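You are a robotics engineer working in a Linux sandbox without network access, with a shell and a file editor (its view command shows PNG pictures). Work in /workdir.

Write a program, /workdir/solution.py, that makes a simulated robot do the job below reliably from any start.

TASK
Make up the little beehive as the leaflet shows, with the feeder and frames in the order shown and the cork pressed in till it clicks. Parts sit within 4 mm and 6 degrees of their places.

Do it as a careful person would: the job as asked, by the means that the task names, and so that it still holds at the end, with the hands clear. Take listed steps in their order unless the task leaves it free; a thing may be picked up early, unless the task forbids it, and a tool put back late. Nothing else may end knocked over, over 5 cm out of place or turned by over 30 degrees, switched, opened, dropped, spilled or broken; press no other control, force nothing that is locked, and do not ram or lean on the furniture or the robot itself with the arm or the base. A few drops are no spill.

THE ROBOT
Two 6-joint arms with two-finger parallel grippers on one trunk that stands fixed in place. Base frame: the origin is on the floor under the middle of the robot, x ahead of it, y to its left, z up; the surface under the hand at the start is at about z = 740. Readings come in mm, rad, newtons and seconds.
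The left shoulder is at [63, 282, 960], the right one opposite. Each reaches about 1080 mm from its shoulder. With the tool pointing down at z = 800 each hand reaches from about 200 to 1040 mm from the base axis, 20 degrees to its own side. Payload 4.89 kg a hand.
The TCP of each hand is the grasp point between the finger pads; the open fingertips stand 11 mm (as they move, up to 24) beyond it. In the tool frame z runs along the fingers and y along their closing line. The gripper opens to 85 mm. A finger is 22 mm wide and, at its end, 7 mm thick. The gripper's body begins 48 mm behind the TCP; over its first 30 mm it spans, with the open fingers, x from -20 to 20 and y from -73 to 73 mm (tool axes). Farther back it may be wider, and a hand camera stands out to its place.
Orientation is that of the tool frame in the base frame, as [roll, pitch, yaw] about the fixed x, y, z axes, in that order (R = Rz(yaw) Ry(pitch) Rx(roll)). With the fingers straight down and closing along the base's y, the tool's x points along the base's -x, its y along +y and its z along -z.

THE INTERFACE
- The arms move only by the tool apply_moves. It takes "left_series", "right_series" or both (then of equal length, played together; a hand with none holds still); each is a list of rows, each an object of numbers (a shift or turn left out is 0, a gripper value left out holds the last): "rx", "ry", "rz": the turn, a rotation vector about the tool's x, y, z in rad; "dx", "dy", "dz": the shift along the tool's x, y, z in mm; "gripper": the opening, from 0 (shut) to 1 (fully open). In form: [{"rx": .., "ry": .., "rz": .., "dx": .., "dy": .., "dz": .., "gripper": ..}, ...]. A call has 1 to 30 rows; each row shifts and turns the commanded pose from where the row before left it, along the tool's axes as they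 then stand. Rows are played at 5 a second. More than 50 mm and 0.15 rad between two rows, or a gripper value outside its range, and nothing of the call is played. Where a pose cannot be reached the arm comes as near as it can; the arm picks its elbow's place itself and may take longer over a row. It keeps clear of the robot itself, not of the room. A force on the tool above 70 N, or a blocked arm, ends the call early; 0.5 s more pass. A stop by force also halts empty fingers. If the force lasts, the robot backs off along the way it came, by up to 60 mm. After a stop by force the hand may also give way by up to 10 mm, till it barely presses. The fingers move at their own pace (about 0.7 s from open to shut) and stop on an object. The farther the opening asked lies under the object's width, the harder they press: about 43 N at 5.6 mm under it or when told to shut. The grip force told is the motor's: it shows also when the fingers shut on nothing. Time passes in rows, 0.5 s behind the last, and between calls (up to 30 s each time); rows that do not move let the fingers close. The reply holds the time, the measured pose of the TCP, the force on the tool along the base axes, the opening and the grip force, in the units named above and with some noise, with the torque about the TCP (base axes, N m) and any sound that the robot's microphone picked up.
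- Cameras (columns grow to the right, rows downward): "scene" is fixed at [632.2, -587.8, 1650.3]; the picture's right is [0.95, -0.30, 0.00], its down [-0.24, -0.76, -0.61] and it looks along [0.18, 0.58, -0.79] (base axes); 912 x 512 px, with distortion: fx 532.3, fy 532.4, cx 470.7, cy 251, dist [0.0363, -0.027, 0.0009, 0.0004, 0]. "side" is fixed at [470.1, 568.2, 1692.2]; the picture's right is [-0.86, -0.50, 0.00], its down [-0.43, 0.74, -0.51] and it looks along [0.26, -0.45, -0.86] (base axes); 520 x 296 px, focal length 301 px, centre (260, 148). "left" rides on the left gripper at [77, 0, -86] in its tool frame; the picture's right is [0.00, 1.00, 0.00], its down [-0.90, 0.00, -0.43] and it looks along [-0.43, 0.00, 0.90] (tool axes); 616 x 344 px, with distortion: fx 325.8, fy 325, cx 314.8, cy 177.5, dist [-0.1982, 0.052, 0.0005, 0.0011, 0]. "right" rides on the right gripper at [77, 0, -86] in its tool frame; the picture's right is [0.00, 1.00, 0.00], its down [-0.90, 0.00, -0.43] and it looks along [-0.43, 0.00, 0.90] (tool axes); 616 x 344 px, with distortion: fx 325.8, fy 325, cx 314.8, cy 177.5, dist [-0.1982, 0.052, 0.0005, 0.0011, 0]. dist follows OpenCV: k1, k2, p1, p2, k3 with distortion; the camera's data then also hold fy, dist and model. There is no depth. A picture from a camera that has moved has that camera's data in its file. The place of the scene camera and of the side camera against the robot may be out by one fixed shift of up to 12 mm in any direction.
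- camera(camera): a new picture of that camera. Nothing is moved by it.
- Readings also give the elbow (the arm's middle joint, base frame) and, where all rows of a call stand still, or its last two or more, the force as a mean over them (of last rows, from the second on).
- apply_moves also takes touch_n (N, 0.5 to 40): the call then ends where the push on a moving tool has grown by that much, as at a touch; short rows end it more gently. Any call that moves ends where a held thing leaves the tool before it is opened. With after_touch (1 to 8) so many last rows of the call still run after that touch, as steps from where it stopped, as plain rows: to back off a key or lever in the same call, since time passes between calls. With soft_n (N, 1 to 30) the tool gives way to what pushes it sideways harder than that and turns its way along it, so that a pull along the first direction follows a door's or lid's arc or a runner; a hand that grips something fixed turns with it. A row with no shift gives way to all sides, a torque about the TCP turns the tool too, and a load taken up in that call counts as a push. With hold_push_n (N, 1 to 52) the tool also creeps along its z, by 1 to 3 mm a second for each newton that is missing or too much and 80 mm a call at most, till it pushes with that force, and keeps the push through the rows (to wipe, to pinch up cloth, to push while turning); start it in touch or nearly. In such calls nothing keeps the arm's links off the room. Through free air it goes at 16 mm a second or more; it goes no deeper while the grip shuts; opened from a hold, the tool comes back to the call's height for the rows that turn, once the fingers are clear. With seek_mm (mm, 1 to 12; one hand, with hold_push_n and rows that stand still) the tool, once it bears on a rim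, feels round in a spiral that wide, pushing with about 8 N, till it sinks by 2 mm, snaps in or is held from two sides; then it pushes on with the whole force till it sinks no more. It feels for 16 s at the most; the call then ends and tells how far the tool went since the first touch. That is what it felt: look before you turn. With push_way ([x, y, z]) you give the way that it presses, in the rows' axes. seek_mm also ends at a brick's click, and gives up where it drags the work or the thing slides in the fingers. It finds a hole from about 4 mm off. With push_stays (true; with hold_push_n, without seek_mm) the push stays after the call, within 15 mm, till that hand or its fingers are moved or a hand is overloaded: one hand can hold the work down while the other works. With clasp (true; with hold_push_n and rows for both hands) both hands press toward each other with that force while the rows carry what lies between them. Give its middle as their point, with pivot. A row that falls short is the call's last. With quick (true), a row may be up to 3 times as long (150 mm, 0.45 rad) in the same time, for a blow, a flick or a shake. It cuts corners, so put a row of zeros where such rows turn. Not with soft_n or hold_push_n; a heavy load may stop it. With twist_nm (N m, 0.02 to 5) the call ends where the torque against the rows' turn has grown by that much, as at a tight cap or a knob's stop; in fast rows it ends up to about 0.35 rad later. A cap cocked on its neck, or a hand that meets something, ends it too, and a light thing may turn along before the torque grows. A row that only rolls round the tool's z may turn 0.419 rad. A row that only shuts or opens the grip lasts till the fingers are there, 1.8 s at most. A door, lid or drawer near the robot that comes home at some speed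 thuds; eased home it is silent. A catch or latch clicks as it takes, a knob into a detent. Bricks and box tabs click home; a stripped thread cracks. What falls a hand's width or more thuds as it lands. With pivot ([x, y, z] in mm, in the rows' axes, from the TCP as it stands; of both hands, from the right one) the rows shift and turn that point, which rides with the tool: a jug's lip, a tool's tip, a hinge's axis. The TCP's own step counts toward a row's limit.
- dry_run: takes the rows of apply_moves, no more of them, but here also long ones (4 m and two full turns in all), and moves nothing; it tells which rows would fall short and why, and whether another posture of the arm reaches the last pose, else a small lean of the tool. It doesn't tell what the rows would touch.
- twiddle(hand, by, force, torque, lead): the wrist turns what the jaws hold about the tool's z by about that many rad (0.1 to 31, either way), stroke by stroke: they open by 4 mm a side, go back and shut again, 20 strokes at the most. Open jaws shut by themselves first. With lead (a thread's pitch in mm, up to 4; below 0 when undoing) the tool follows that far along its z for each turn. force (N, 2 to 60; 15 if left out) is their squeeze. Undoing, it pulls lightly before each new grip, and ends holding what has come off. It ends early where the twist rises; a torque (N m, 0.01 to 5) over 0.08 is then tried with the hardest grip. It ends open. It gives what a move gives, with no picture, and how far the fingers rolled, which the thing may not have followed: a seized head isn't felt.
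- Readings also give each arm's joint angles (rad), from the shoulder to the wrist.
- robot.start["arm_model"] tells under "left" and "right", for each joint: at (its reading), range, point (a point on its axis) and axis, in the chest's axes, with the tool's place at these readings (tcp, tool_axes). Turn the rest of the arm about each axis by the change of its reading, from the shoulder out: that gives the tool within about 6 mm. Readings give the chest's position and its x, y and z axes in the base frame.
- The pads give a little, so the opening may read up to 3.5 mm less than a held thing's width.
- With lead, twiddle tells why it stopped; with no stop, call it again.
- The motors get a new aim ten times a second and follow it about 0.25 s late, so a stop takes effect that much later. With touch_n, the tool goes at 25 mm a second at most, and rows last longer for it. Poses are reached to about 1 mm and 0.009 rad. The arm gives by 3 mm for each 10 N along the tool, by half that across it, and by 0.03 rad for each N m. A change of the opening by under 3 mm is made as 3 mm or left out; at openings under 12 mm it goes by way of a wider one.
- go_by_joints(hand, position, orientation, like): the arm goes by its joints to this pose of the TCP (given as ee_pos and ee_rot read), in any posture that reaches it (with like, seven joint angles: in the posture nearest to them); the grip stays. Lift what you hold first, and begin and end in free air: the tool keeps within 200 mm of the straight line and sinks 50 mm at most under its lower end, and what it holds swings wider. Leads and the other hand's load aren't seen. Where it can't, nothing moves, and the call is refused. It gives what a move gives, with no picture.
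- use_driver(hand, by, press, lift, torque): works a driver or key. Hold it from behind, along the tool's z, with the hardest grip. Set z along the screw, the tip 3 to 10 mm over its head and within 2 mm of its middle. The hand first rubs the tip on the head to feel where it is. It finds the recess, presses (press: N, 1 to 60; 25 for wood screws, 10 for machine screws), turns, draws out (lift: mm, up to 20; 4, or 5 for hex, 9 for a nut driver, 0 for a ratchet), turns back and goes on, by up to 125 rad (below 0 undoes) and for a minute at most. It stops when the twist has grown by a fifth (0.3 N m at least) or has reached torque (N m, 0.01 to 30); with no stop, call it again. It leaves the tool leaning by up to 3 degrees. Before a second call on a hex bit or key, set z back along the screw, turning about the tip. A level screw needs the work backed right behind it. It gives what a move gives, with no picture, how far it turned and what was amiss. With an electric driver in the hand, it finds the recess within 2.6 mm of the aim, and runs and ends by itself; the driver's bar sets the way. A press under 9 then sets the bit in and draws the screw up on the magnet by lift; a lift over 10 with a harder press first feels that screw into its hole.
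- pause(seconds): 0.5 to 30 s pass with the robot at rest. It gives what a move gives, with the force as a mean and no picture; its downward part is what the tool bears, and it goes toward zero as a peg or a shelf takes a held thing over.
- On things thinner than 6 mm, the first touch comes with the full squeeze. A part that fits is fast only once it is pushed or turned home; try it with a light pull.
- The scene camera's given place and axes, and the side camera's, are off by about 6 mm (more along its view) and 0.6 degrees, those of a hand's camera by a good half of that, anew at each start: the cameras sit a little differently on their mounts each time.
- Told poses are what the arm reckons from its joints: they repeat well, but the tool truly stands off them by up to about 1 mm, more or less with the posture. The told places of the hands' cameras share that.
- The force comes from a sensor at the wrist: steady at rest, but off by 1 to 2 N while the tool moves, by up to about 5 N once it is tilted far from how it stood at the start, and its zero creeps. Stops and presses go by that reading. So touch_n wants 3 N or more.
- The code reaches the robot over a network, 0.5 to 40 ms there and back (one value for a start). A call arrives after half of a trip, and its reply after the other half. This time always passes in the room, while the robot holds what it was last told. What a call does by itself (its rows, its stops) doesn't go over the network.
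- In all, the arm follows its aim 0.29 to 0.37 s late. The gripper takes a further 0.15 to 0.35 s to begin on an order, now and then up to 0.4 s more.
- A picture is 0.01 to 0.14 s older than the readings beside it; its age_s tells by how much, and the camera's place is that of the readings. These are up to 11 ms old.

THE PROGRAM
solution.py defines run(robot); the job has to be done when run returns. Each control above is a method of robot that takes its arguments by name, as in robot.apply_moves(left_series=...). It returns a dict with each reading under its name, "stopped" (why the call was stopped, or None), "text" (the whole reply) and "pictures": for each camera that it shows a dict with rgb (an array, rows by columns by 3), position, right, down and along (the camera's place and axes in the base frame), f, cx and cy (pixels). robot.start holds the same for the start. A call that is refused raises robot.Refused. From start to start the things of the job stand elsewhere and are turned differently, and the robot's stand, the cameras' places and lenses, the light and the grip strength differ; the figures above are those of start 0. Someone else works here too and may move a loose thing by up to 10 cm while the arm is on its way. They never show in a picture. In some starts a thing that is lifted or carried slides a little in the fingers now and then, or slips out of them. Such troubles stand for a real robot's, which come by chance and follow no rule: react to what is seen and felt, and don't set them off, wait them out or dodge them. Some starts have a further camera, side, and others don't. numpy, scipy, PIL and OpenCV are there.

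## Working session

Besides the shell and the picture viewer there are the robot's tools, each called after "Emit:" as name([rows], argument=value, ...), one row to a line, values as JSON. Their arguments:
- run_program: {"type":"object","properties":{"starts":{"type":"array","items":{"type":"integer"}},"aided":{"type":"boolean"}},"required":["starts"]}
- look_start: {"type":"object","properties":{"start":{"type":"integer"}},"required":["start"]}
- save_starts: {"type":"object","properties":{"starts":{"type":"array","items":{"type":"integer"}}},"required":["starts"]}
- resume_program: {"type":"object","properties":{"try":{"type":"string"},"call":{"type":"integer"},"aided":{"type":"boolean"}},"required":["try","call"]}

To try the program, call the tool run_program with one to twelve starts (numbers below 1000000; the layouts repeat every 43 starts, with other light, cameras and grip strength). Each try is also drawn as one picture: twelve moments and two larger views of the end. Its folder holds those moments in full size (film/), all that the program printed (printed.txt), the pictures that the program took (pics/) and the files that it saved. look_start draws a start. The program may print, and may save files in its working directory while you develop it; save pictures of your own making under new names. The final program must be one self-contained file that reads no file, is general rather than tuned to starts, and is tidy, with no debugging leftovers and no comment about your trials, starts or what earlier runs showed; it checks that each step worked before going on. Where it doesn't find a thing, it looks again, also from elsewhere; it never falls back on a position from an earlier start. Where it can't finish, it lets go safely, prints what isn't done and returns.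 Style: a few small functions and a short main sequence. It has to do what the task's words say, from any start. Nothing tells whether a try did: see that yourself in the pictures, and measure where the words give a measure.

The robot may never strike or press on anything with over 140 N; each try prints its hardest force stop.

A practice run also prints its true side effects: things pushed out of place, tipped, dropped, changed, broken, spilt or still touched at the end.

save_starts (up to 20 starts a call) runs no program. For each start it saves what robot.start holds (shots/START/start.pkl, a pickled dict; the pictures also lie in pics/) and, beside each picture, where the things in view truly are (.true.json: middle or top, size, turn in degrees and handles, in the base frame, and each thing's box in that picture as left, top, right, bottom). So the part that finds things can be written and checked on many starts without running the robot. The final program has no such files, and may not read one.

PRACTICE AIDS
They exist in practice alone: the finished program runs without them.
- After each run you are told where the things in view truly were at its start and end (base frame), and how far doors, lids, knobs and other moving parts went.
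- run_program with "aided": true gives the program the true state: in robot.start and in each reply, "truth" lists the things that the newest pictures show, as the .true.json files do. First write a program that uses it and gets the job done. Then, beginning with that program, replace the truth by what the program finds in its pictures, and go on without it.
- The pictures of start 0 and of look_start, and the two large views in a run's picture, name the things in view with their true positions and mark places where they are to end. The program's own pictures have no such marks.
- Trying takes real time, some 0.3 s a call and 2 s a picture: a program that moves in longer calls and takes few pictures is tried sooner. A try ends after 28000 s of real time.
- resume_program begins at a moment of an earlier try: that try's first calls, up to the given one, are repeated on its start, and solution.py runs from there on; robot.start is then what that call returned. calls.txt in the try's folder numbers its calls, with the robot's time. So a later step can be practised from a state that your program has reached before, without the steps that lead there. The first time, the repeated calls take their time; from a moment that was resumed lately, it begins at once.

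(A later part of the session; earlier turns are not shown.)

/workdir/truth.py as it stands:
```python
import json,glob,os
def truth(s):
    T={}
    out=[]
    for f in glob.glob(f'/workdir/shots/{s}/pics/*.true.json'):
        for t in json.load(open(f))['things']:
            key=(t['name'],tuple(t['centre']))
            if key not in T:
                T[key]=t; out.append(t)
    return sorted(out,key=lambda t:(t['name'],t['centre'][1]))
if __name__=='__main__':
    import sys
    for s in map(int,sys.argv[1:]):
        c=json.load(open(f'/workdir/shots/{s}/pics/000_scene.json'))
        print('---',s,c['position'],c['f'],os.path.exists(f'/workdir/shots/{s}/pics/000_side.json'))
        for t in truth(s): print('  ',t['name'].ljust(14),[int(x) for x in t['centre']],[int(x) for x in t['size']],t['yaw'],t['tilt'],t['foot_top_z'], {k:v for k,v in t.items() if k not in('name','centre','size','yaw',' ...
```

```bash
cd /workdir; python3 -c "
from truth import truth
import os
for s in list(range(46))+[48]:
    T=truth(s); d={}
    for t in T: d.setdefault(t['name'],t)
    def f(n):
        t=d.get(n)
        if not t: return '-'.ljust(18)
        return ('%d,%d,%d'%(t['centre'][0],t['centre'][1],t['yaw'])+('/%d'%t['tilt'] if t['tilt'] else '')).ljust(18 if n=='frame feeder' else 14)
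    order=''.join(t['name'][0] for t in sorted([t for t in T if 'frame' in t['name'] and t['name']!='frame holder' and t['centre'][2]>=799],key=lambda t:t['centre'][1]))
    print(str(s).rjust(2),f('hive floor'),f('hive body'),f('frame holder'),f('entrance bar'),f('frame feeder'),d['frame feeder']['centre'][2] if 'frame feeder' in d else '',f('cork stopper'),f('crown board'),f('hive roof'),order, d['hive floor']['foot_top_z'][0], int(os.path.exists(f'shots/{s}/pics/000_side.json')))
"
```

```text
 0 837,53,-103    722,379,-84    925,355,-90    1053,175,-93   925,311,-90        801.0 1034,-70,-113  725,-249,-83   952,-259,-96   bfhhb 740.0 1
 1 604,3,-101     578,330,-75    824,324,-89    835,21,42      809,93,25          787.0 872,-105,47    573,-350,87    795,-290,-90   bhhb 740.0 1
 2 647,-87,-177   597,274,95     795,224,-93    801,-69,-89    878,29,-170/7      794.0 856,-121,160   586,-368,-93   799,-357,-86   bhhb 740.0 1
 3 599,-156,96    547,120,-90    746,156,-83    755,-105,-90   851,-206,-2        787.0 801,-208,129   521,-448,75    761,-455,-86   bhhb 740.0 1
 4 715,-69,5      662,214,94     882,230,-80    892,-58,-83    889,186,-80        801.0 976,-82,127    674,-405,-97   901,-394,-87   bfhhb 740.0 1
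 5 695,-19,-93    640,347,-71    864,281,-90    865,-2,-84     928,-18,2/89       751.0 900,-156,-103  610,-365,-93   836,-356,-90   bhhb 740.0 1
 6 662,11,178     604,341,-90    869,280,-80    889,25,-55     877,237,-80        801.0 806,-169,160   621,-282,-89   847,-356,-98   bfhhb 740.0 1
 7 626,-154,85    618,197,-97    818,168,-89    792,-192,85    887,-70,-156       787.0 949,66,-91     659,-484,-94   869,-447,-91   bhhb 740.0 1
 8 620,-50,16     590,330,70     825,259,-84    796,-48,-94    830,215,-84        801.0 876,-177,-111  561,-355,-96   815,-382,-87   bfhhb 740.0 1
 9 634,51,-95     590,374,-90    789,383,-98    789,79,-92     859,-4,169/89      751.0 858,174,-23    580,-230,-90   788,-263,-93   bhhb 740.0 1
10 754,-77,-100   721,249,-89    -                  904,-62,-91    928,205,-92        801.0 1003,-94,42    744,-409,-97   958,-403,-90   bfhhb 740.0 1
11 665,-93,-71    646,253,99     -                  884,-183,-96   884,179,-91        801.0 949,15,144     619,-393,-92   854,-463,88    bfhhb 740.0 1
12 723,-23,162    675,262,-86    906,280,-82    972,10,94      912,237,-82        801.0 912,-79,87     646,-404,-87   886,-294,-1    bfhhb 740.0 1
13 690,63,-110    603,352,-92    840,390,-92    905,43,86      934,185,27         787.0 958,5,148      612,-230,-90   843,-276,-92   bhhb 740.0 1
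14 651,-132,-82   622,199,-90    837,188,-82    868,-68,138    844,145,-82        801.0 876,-195,104   631,-442,-75   864,-432,-92   bfhhb 740.0 1
15 635,53,-100    558,361,-94    784,369,-99    802,93,-86     776,326,-99        801.0 874,132,173    566,-257,108   795,-240,-90   bfhhb 740.0 1
16 739,-3,-86     703,329,-74    924,321,-90    875,22,90      922,-74,169        787.0 936,91,5       694,-280,-95   952,-330,3     bhhb 740.0 1
17 699,-59,-5     674,200,-99    884,262,-89    985,-5,115     938,40,-155        787.0 870,-122,15    652,-333,-94   890,-380,104   bhhb 740.0 1
18 550,2,-85      553,347,-91    757,303,-94    844,33,87      754,259,-94        801.0 781,-8,-51     525,-309,77    747,-309,-90   bfhhb 740.0 1
19 728,-10,-95    664,272,-92    -                  901,-13,-81    876,310,-94        801.0 673,-203,54    667,-377,-73   911,-318,90    bfhhb 740.0 1
20 610,-158,-90   577,236,-89    -                  776,-88,-78    893,-66,11         787.0 849,-216,149   565,-428,-89   799,-463,-92   bhhb 740.0 1
21 618,39,-89     561,319,-94    785,345,-88    814,77,-101    787,301,-88        801.0 782,-99,120    566,-229,-94   789,-297,-92   bfhhb 740.0 1
22 711,-77,13     681,234,-87    875,205,-90    914,-84,-90    988,197,-178       787.0 839,-252,126   654,-347,-87   895,-442,-92   bhhb 740.0 1
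23 572,-90,179    521,235,-93    720,227,-94    754,-44,-89    819,-19,-178/89    751.0 800,-215,-82   516,-338,88    739,-401,-96   bhhb 740.0 1
24 603,21,14      551,325,-90    765,310,-89    809,-9,-113    765,266,-89        801.0 836,132,77     544,-314,-93   753,-312,-89   bfhhb 740.0 1
25 680,-1,176     609,274,-89    822,263,-89    858,-1,101     823,219,-89        801.0 921,-84,-100   655,-257,-88   860,-290,-91   bfhhb 740.0 1
26 663,-4,-93     553,332,-91    776,283,-89    844,34,-71     754,466,-139/7     794.0 822,-99,-92    589,-297,-93   804,-335,-95   bhhb 740.0 1
27 753,-80,91     715,221,-94    -                  935,-30,-66    1045,26,0          787.0 893,-173,-1    734,-446,91    950,-421,-88   bhhb 740.0 1
28 766,-110,-92   665,174,-82    900,198,-106   943,-65,-95    888,155,-106       801.0 923,-243,19    672,-404,-93   891,-473,-94   bfhhb 740.0 1
29 662,-123,5     628,205,-87    821,223,-87    848,-134,-80   947,141,-5         787.0 935,-12,30     620,-393,-91   829,-430,-90   bhhb 740.0 1
30 769,-42,92     668,227,-91    889,265,-103   925,-19,-81    879,222,-103       801.0 985,-107,20    679,-425,-96   900,-382,-88   bfhhb 740.0 1
31 618,-75,-94    557,214,-87    761,210,-96    778,-108,-100  900,149,175        787.0 879,-25,-116   568,-419,-83   801,-372,-85   bhhb 740.0 1
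32 636,-46,-101   574,263,71     798,281,-89    801,-74,-88    828,-30,-1         787.0 882,-68,-35    563,-348,-88   784,-375,-92   bhhb 740.0 1
33 558,14,-95     524,326,-99    722,292,-90    721,1,-78      849,231,-179       787.0 832,-65,-111   523,-329,-81   755,-327,-83   bhhb 740.0 1
34 638,-172,2     628,103,-94    -                  929,-107,122   843,141,-99        801.0 823,-107,-33   614,-487,-95   821,-474,-90   bfhhb 740.0 1
35 602,-25,-98    567,365,-89    756,273,-90    789,28,-66     863,78,-153/89     751.0 883,-92,164    579,-349,-88   792,-382,-95   bhhb 740.0 1
36 582,-82,-92    580,194,-94    782,229,-95    800,-97,-120   822,45,86/89       751.0 640,-257,177   577,-417,88    809,-346,90    bhhb 740.0 1
37 711,-40,-101   668,340,94     894,288,-85    963,-77,-91    899,244,-85        801.0 876,25,144     663,-331,-96   912,-382,-90   bfhhb 740.0 1
38 637,42,165     574,372,-94    -                  811,101,-93    881,146,-150/101   759.0 896,61,42      569,-268,-100  802,-252,-95   bhhb 740.0 1
39 623,25,-11     582,315,86     773,304,-91    811,47,-91     772,260,-91        801.0 823,-130,-36   571,-362,-80   804,-351,-83   bfhhb 740.0 1
40 683,13,163     612,332,-84    834,314,-81    886,7,-93      840,271,-81        801.0 923,-131,66    626,-320,-94   861,-331,-85   bfhhb 740.0 1
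41 768,-25,-88    677,248,-88    -                  601,-27,75     1000,189,4         787.0 971,-41,-117   669,-368,-93   910,-376,-86   bhhb 740.0 1
42 677,26,-82     644,337,-87    886,320,-88    882,3,-93      887,276,-88        801.0 717,-165,171   631,-336,87    864,-266,-87   bfhhb 740.0 1
43 837,53,-103    722,379,-84    925,355,-90    1053,175,-93   925,311,-90        801.0 1034,-70,-113  725,-249,-83   952,-259,-96   bfhhb 740.0 1
44 604,3,-101     578,330,-75    824,324,-89    835,21,42      809,93,25          787.0 872,-105,47    573,-350,87    795,-290,-90   bhhb 740.0 1
45 647,-87,-177   597,274,95     -                  801,-69,-89    878,29,-170/7      794.0 856,-121,160   586,-368,-93   799,-357,-86   bhhb 740.0 1
48 695,-19,-93    640,347,-71    864,281,-90    865,-2,-84     928,-18,2/89       751.0 900,-156,-103  610,-365,-93   836,-356,-90   bhhb 740.0 1
```

```bash
cd /workdir; cat > mont.py <<'E'
import sys,json,numpy as np
from PIL import Image,ImageDraw
from truth import truth
def crop(s,name,cam='scene',r=110,size=440):
    im=Image.open(f'shots/{s}/pics/000_{cam}.png')
    b=[t for t in json.load(open(f'shots/{s}/pics/000_{cam}.true.json'))['things'] if t['name']==name]
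    if not b: return Image.new('RGB',(size,size))
    b=b[0]['box']; cx,cy=(b[0]+b[2])/2,(b[1]+b[3])/2
    c=im.crop((cx-r,cy-r,cx+r,cy+r)).resize((size,size),Image.LANCZOS)
    ImageDraw.Draw(c).text((5,5),str(s),fill=(255,255,0)); return c
if __name__=='__main__':
    L=[(2,'frame feeder'),(5,'frame feeder'),(26,'frame feeder'),(36,'frame feeder'),(38,'frame feeder'),(41,'entrance bar'),(19,'cork stopper'),(35,'frame feeder'),(23,'frame feeder'),(9,'frame feeder'),(12,'hive roof'),(42,'cork stopper')]
    im=Image.new('RGB',(400*4,400*3))
    for i,(s,n) in enumerate(L): im.paste(crop(s,n,size=400),((i%4)*400,(i//4)*400))
    im.save('pics/m.png')
E
python3 mont.py
```

```text
(no output)
```

View /workdir/pics/m.png

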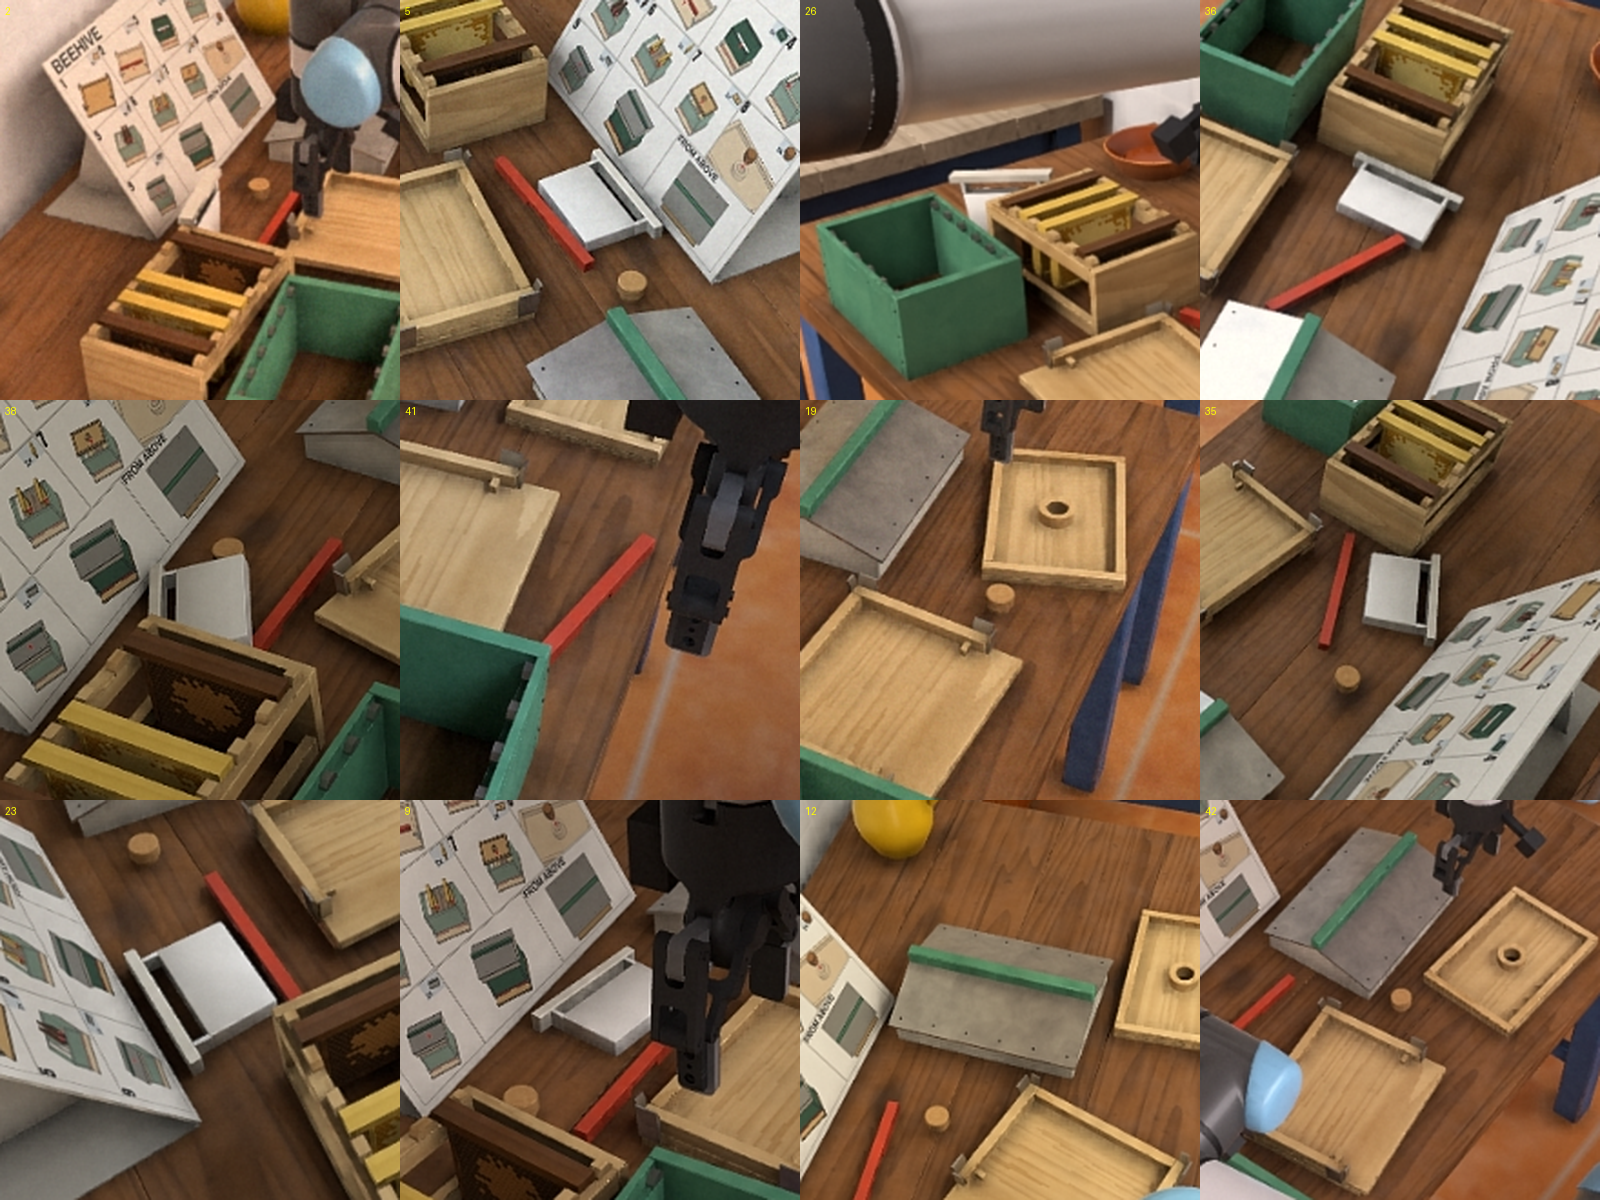

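```bash
cd /workdir; cat > lib0.py <<'E'
import numpy as np, cv2, pickle
from scipy.spatial.transform import Rotation as Rot
def unit(v):
    v=np.asarray(v,float); return v/np.linalg.norm(v)
class Cam:
    def __init__(s,p):
        s.rgb=p.get('rgb'); s.pos=np.array(p['position'],float)
        R=np.array([p['right'],p['down'],p['along']],float)
        u,_,vt=np.linalg.svd(R); s.R=u@vt
        s.K=np.array([[p['f'],0,p['cx']],[0,p.get('fy',p['f']),p['cy']],[0,0,1.]])
        s.dist=np.array(p.get('dist',[0]*5),float)
    def proj(s,P):
        P=np.asarray(P,float); q=(P-s.pos)@s.R.T
        x=q[...,0]/q[...,2]; y=q[...,1]/q[...,2]; r=x*x+y*y
        k1,k2,p1,p2,k3=s.dist; g=1+k1*r+k2*r*r+k3*r**3
        return np.stack([s.K[0,0]*(x*g+2*p1*x*y+p2*(r+2*x*x))+s.K[0,2],s.K[1,1]*(y*g+p1*(r+2*y*y)+2*p2*x*y)+s.K[1,2]],-1)
    def ray(s,uv):
        uv=np.asarray(uv,float).reshape(-1,1,2)
        n=cv2.undistortPointsIter(uv,s.K,s.dist,None,None,(3,50,1e-8)).reshape(-1,2)
        d=np.c_[n,np.ones(len(n))]@s.R
        return d/np.linalg.norm(d,axis=1,keepdims=True)
    def onz(s,uv,z):
        d=s.ray(uv); return s.pos+d*((z-s.pos[2])/d[:,2:3])
def tri(obs):
    A=np.zeros((3,3));b=np.zeros(3)
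    for c,uv in obs:
        d=c.ray(uv)[0];M=np.eye(3)-np.outer(d,d);A+=M;b+=M@c.pos
    return np.linalg.solve(A,b)
E
python3 -c "
from lib0 import *
d=pickle.load(open('shots/0/start.pkl','rb'))['pictures']
a,b=Cam(d['scene']),Cam(d['side'])
for p,q in [((626,61),(68,87)),((744,196),(176,8)),((626,304),(215,82)),((546,163),(127,154))]:
    print(tri([(a,p),(b,q)]).round())
"
```

```text
[1283.  314.  986.]
[1237. -144. 1014.]
[1105. -129.  718.]
[1146.  333.  713.]
```

```bash
cd /workdir; cat > base0.py <<'E'
import numpy as np, cv2, pickle, json
from scipy.spatial.transform import Rotation as Rot
DOWN=np.diag([-1.,1,-1])
def Rz(d): return Rot.from_euler('z',d,degrees=True).as_matrix()
def Ry(d): return Rot.from_euler('y',d,degrees=True).as_matrix()
def Rx(d): return Rot.from_euler('x',d,degrees=True).as_matrix()
CAMP=np.array([77.,0,-86])
class Bot:
    def __init__(s,robot):
        s.r=robot; s.last=robot.start; s.n=0
    def pose(s,h):
        return np.array(s.last[h+'_ee_pos'],float),Rot.from_euler('xyz',s.last[h+'_ee_rot']).as_matrix()
    def rows(s,h,p,R,step=45,turn=0.14,grip=None):
        p0,R0=s.pose(h); p=np.array(p,float)
        rv=Rot.from_matrix(R0.T@R).as_rotvec()
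        n=int(max(1,np.ceil(np.linalg.norm(p-p0)/step),np.ceil(np.linalg.norm(rv)/turn)))
        out=[];Rc=R0
        for i in range(n):
            d=Rc.T@(p-p0)/n; r=rv/n
            row=dict(dx=d[0],dy=d[1],dz=d[2],rx=r[0],ry=r[1],rz=r[2])
            if grip is not None: row['gripper']=grip/85
            out.append({k:float(v) for k,v in row.items()}); Rc=Rc@Rot.from_rotvec(r).as_matrix()
        return out
    def move(s,h,p,R,step=45,grip=None,**kw):
        rows=s.rows(h,p,R,step=step,grip=grip)
        for i in range(0,len(rows),30):
            s.last=s.r.apply_moves(**{h+'_series':rows[i:i+30]},**kw)
            if s.last['stopped']: print('STOP',s.last['stopped']); break
        q,Q=s.pose(h)
        print(h,'to',np.round(p),'err',np.round(q-p,1),round(np.degrees(np.linalg.norm(Rot.from_matrix(Q.T@R).as_rotvec())),2),'F',s.last[h+'_ft_force'],'t',s.last['t'],list(s.last['pictures']) if s.last.get('pictures') else None)
        return s.last
    def grip(s,h,w):
        s.last=s.r.apply_moves(**{h+'_series':[{'gripper':w/85}]}); print('grip',s.last[h+'_opening'],s.last[h+'_finger_force']); return s.last
    def snap(s,c,tag=''):
        r=s.r.camera(camera=c); p=r['pictures'][c]
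        pickle.dump(dict(pic=p,truth=r.get('truth'),read={k:v for k,v in r.items() if k not in('pictures','truth')}),open(f'snap{s.n:02d}_{c}{tag}.pkl','wb')); s.n+=1
        return r
    def view(s,h,target,dist,R):
        al=R@np.array([-0.43,0,0.903]); cam=np.array(target,float)-al*dist
        s.move(h,cam-R@CAMP,R); return s.snap(h)
E
cat base0.py > solution.py; cat >> solution.py <<'E'
def run(robot):
    b=Bot(robot)
    b.move('left',[500,450,1100],DOWN)
    R=Rz(-5)@Ry(-39)@DOWN
    c=np.array([1190,95,865.]); up=np.array([0.43,-0.04,0.9]); left=np.array([0.08,1,0])
    b.move('right',[800,0,1050],R)
    r=b.view('right',c-up*30,330,R); print(r['text'])
    for v in (50,-40,-120):
        for u in (120,-120):
            b.view('right',c+up*v+left*u+ (np.array([0,0,0])),200 if v>-100 else 220,R)
    b.move('right',[800,0,1050],R)
    fl=[837,53,766]
    for yaw in (-13,-103,77):
        b.view('right',[837,53,760],290,Rz(yaw)@Ry(15)@DOWN)
    b.move('right',[800,0,1050],DOWN)
    b.view('right',[725,-249,760],260,Ry(15)@DOWN)
    b.view('right',[952,-259,790],300,Ry(15)@DOWN)
    b.view('right',[1034,-70,760],220,DOWN)
    b.move('right',[600,-350,1100],DOWN)
    b.view('left',[722,379,850],240,Rz(6)@Ry(15)@DOWN)
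    b.view('left',[722,379,850],240,Rz(-84)@DOWN)
    b.view('left',[925,355,850],240,Ry(15)@DOWN)
    b.view('left',[925,355,850],240,Rz(-90)@DOWN)
    b.view('left',[1053,175,750],260,DOWN)
E
```

```text
(no output)
```

Emit:
run_program(starts=[0], aided=true)

```text
start 0: the program ran to its end; ended at 41 s after 41 calls; force stops 0; side effects: none; picture: runs/005_start0/film.png
truly, at the start (base frame, mm): hive floor middle [837.0, 53.0, 766.0], turned -103.0 degrees; entrance bar middle [1053.0, 175.0, 748.0], turned -93.0 degrees; hive body middle [722.0, 379.0, 797.0], turned -84.0 degrees; frame feeder middle [925.0, 311.0, 801.0], turned -90.0 degrees; honey frame middle [925.0, 399.0, 800.0], turned -90.0 degrees; brood frame middle [925.0, 443.0, 800.0], turned -90.0 degrees; brood frame middle [925.0, 267.0, 800.0], turned -90.0 degrees; honey frame middle [925.0, 355.0, 800.0], turned -90.0 degrees; crown board middle [725.0, -249.0, 751.0], turned -83.0 degrees; hive roof middle [952.0, -259.0, 782.0], turned -96.0 degrees; cork stopper middle [1034.0, -70.0, 753.0], turned -113.0 degrees; frame holder middle [925.0, 355.0, 793.0], turned -90.0 degrees
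truly, at the end (base frame, mm): hive floor middle [837.0, 53.0, 766.0], turned -103.0 degrees; entrance bar middle [1053.0, 175.0, 748.0], turned -93.0 degrees; hive body middle [722.0, 379.0, 797.0], turned -84.0 degrees; frame feeder middle [925.0, 311.0, 801.0], turned -90.0 degrees; honey frame middle [925.0, 399.0, 800.0], turned -90.0 degrees; brood frame middle [925.0, 443.0, 800.0], turned -90.0 degrees; brood frame middle [925.0, 267.0, 800.0], turned -90.0 degrees; honey frame middle [925.0, 355.0, 800.0], turned -90.0 degrees; crown board middle [725.0, -249.0, 751.0], turned -83.0 degrees; hive roof middle [952.0, -259.0, 782.0], turned -96.0 degrees; cork stopper middle [1034.0, -70.0, 753.0], turned -113.0 degrees; frame holder middle [925.0, 355.0, 793.0], turned -90.0 degrees; hive leaflet middle [1199.0, 67.0, 873.0], turned -91.0 degrees; clay dish middle [1210.0, 590.0, 760.0], turned 30.0 degrees
left to [ 500  450 1100] err [-0.4  0.3 -0.1] 0.27 F [-0.1, 0.1, -0.4] t 1.5 None
right to [ 800    0 1050] err [-0.5  0.3  0.2] 0.31 F [-1.6, -0.6, -0.6] t 3.4 None
right to [994. 112. 962.] err [-50.3 -30.2  22. ] 0.31 F [-1.2, -0.5, -0.5] t 5.1 None
taken
right to [1155.  219.  978.] err [-211.2 -136.7    6.4] 0.34 F [-1.8, -0.1, -0.4] t 6.0 None
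right to [1136.  -21.  978.] err [-189.   100.5    5.3] 0.56 F [-1.2, -0.4, -0.7] t 6.9 None
right to [1116.  222.  897.] err [-169.6 -142.6   86.2] 0.6 F [-1.4, -0.9, -0.6] t 7.8 None
right to [1097.  -18.  897.] err [-144.5   91.6   81.5] 0.84 F [-1.6, -0.4, -0.4] t 8.6 None
right to [1064.  227.  833.] err [-110.7 -152.2  143.2] 0.95 F [-1.5, -0.3, -0.8] t 9.5 None
right to [1045.  -13.  833.] err [-69.9  64.9 107.2] 1.03 F [-1.5, 0.0, -0.3] t 10.6 None
right to [ 800    0 1050] err [-0.5 -0.6  0.5] 0.21 F [-1.8, -0.6, -1.0] t 12.6 None
right to [836.  53. 942.] err [-11.5 -16.3  29.6] 15.85 F [0.0, 0.6, 0.0] t 14.4 None
right to [837.  54. 942.] err [-0.1  0.6  0.8] 0.12 F [-0.3, -0.1, 0.5] t 17.7 None
right to [837.  52. 942.] err [-1.1  0.4 -0.1] 147.27 F [0.3, -0.6, 0.7] t 19.5 None
right to [ 800    0 1050] err [ 28.5  42.9 -90.7] 59.82 F [0.0, -0.1, 0.4] t 20.6 None
right to [ 730. -249.  913.] err [-0.6 -0.2  1.5] 0.37 F [1.0, 0.5, 0.1] t 23.1 None
right to [ 950. -259.  982.] err [-84.2   4.6 -25.7] 0.71 F [0.7, 0.2, 0.0] t 24.7 None
right to [1016.  -70.  873.] err [-146.8 -177.3   79.7] 13.81 F [0.9, 0.0, 0.0] t 25.6 None
right to [ 600 -350 1100] err [-0.5 -0.5 -0.2] 0.2 F [-0.2, -0.3, -0.6] t 28.1 None
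left to [730. 380. 983.] err [-0.8  0.6  1.1] 0.31 F [0.1, -1.4, 0.0] t 30.8 None
left to [719. 405. 981.] err [ 1.3 -0.6 -1.2] 0.25 F [0.5, -0.3, 0.1] t 34.8 None
left to [934. 355. 983.] err [-48.4  10.5  -1.1] 19.08 F [0.3, -0.9, 0.7] t 37.3 None
left to [925. 381. 981.] err [-0.8 -0.1  0.4] 0.03 F [0.0, -0.2, -0.1] t 39.8 None
left to [1018.  175.  899.] err [-71.6 154.4  60.2] 67.53 F [0.4, -0.1, 0.1] t 41.3 None
```

```bash
cd /workdir; ls runs/005_start0 runs/005_start0/pics | head -80; head -20 runs/005_start0/calls.txt; python3 -c "
import pickle,glob,cv2
for f in sorted(glob.glob('runs/005_start0/snap*.pkl')):
    d=pickle.load(open(f,'rb'))
    if f.endswith('06_right.pkl'):
        im=d['pic']['rgb'][::-1,::-1,::-1]
        cv2.imwrite('pics/a.png',cv2.resize(im,None,fx=3,fy=3,interpolation=cv2.INTER_CUBIC)); print(d['read']); print(d['truth'])
"
```

```text
runs/005_start0:
calls.txt
film
film.png
pics
printed.txt
snap00_right.pkl
snap01_right.pkl
snap02_right.pkl
snap03_right.pkl
snap04_right.pkl
snap05_right.pkl
snap06_right.pkl
snap07_right.pkl
snap08_right.pkl
snap09_right.pkl
snap10_right.pkl
snap11_right.pkl
snap12_right.pkl
snap13_left.pkl
snap14_left.pkl
snap15_left.pkl
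snap16_left.pkl
snap17_left.pkl
solution.py

runs/005_start0/pics:
000_left.json
000_left.png
000_right.json
000_right.png
000_scene.json
000_scene.png
000_side.json
000_side.png
005_right.json
005_right.png
007_right.json
007_right.png
009_right.json
009_right.png
011_right.json
011_right.png
013_right.json
013_right.png
015_right.json
015_right.png
018_right.json
018_right.png
021_right.json
021_right.png
024_right.json
024_right.png
026_right.json
026_right.png
030_right.json
030_right.png
032_right.json
032_right.png
034_right.json
034_right.png
038_left.json
038_left.png
041_left.json
041_left.png
043_left.json
043_left.png
045_left.json
045_left.png
048_left.json
048_left.png
1 1.5 s apply_moves
2 3.4 s apply_moves
3 5.1 s apply_moves
4 5.1 s camera
5 6.0 s apply_moves
6 6.0 s camera
7 6.9 s apply_moves
8 6.9 s camera
9 7.8 s apply_moves
10 7.8 s camera
11 8.6 s apply_moves
12 8.7 s camera
13 9.5 s apply_moves
14 9.5 s camera
15 10.6 s apply_moves
16 10.6 s camera
17 12.6 s apply_moves
18 14.4 s apply_moves
19 14.5 s camera
20 17.7 s apply_moves
{'stopped': None, 'text': 'taken', 'taken': ''}
[{'name': 'hive floor', 'centre': [837.0, 53.0, 766.0], 'size': [247.0, 210.0, 52.0], 'yaw': -103.0, 'tilt': 0, 'foot_top_z': [740.0, 792.0]}, {'name': 'entrance bar', 'centre': [1053.0, 175.0, 748.0], 'size': [204.0, 14.0, 16.0], 'yaw': -93.0, 'tilt': 0, 'foot_top_z': [740.0, 755.0]}, {'name': 'hive body', 'centre': [722.0, 379.0, 797.0], 'size': [234.0, 164.0, 115.0], 'yaw': -84.0, 'tilt': 0, 'foot_top_z': [740.0, 855.0]}, {'name': 'frame feeder', 'centre': [925.0, 311.0, 801.0], 'size': [22.0, 148.0, 95.0], 'yaw': -90.0, 'tilt': 0, 'foot_top_z': [754.0, 849.0]}, {'name': 'honey frame', 'centre': [925.0, 399.0, 800.0], 'size': [20.0, 148.0, 97.0], 'yaw': -90.0, 'tilt': 0, 'foot_top_z':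 [752.0, 849.0]}, {'name': 'brood frame', 'centre': [925.0, 443.0, 800.0], 'size': [20.0, 148.0, 97.0], 'yaw': -90.0, 'tilt': 0, 'foot_top_z': [752.0, 849.0]}, {'name': 'brood frame', 'centre': [925.0, 267.0, 800.0], 'size': [20.0, 148.0, 97.0], 'yaw': -90.0, 'tilt': 0, 'foot_top_z': [752.0, 849.0]}, {'name': 'honey frame', 'centre': [925.0, 355.0, 800.0], 'size': [20.0, 148.0, 97.0], 'yaw': -90.0, 'tilt': 0, 'foot_top_z': [752.0, 849.0]}, {'name': 'crown board', 'centre': [725.0, -249.0, 751.0], 'size': [234.0, 164.0, 23.0], 'yaw': -83.0, 'tilt': 0, 'foot_top_z': [740.0, 763.0]}, {'name': 'hive roof', 'centre': [952.0, -259.0, 782.0], 'size': [268.0, 200.0, 84.0], 'yaw': -96.0, 'tilt': 0, 'foot_top_z': [740.0, 824.0]}, {'name': 'cork stopper', 'centre': [1034.0, -70.0, 753.0], 'size': [32.0, 32.0, 27.0], 'yaw': -113.0, 'tilt': 0, 'foot_top_z': [740.0, 766.0]}, {'name': 'hive leaflet', 'centre': [1199.0, 67.0, 873.0], 'size': [420.0, 193.0, 265.0], 'yaw': -91.0, 'tilt': 0, 'foot_top_z': [740.0, 1005.0]}, {'name': 'frame holder', 'centre': [925.0, 355.0, 793.0], 'size': [256.0, 164.0, 107.0], 'yaw': -90.0, 'tilt': 0, 'foot_top_z': [740.0, 847.0]}]
```

View /workdir/pics/a.png

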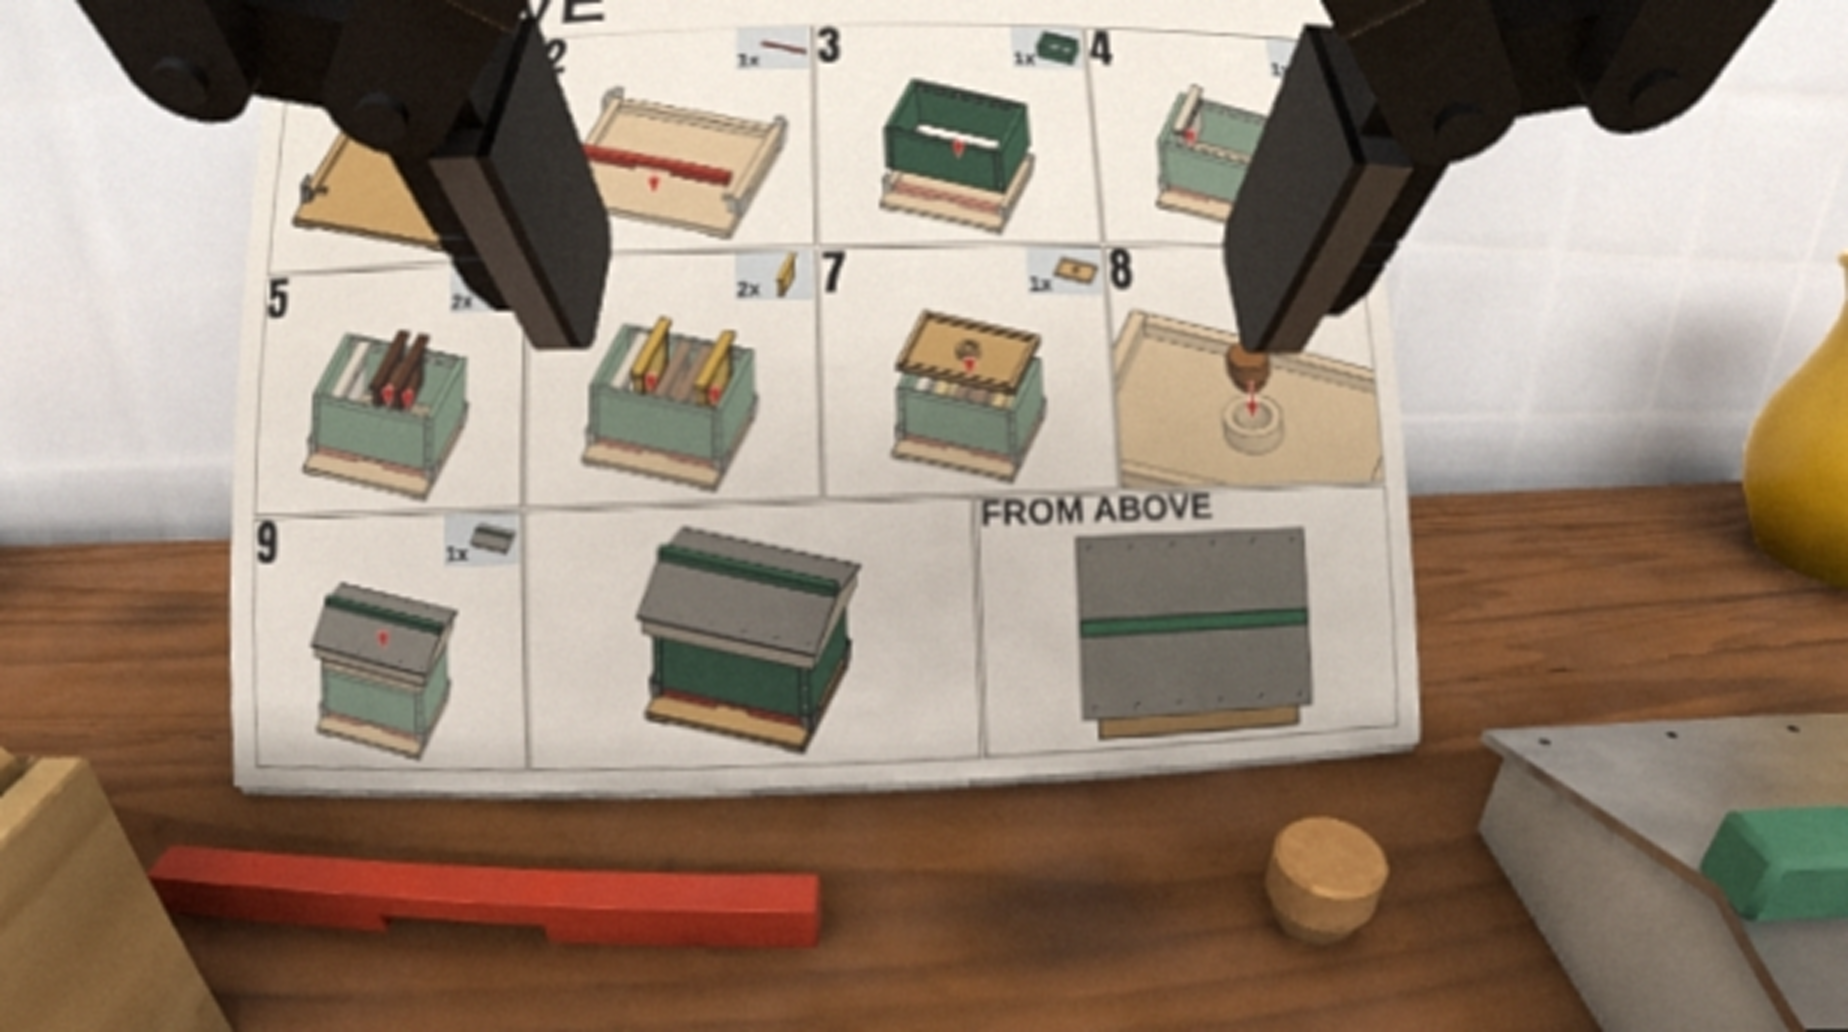

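```bash
cd /workdir; cat > show.py <<'E'
import sys,pickle,glob,cv2,numpy as np
def load(run,i):
    f=glob.glob(f'/workdir/runs/{run}*/snap{i:02d}_*.pkl')[0]; return pickle.load(open(f,'rb'))
if __name__=='__main__':
    run=sys.argv[1]; sc=float(sys.argv[2]); cols=int(sys.argv[3]); ids=list(map(int,sys.argv[4:]))
    ims=[]
    for i in ids:
        im=cv2.resize(load(run,i)['pic']['rgb'][:,:,::-1],None,fx=sc,fy=sc,interpolation=cv2.INTER_CUBIC)
        cv2.putText(im,str(i),(5,20),0,0.7,(0,255,255),2); ims.append(im)
    while len(ims)%cols: ims.append(ims[0]*0)
    cv2.imwrite('/workdir/pics/a.png',np.vstack([np.hstack(ims[k:k+cols]) for k in range(0,len(ims),cols)]))
E
python3 show.py 005 1.5 2 7 8 10 11 13 14; python3 - <<'E'
from lib0 import *
from truth import truth
ims=[]
for s in range(43):
    T=[t for t in truth(s) if t['name']=='hive leaflet']
    print(s,[(t['centre'],t['yaw']) for t in T],end='; ')
E
```

```text
0 []; 1 []; 2 []; 3 []; 4 []; 5 []; 6 []; 7 []; 8 []; 9 []; 10 []; 11 []; 12 []; 13 []; 14 []; 15 []; 16 []; 17 []; 18 []; 19 []; 20 []; 21 []; 22 []; 23 [([980.0, -103.0, 873.0], -88.0)]; 24 []; 25 []; 26 []; 27 []; 28 []; 29 []; 30 []; 31 []; 32 []; 33 []; 34 []; 35 []; 36 []; 37 []; 38 []; 39 []; 40 []; 41 []; 42 []; 
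```

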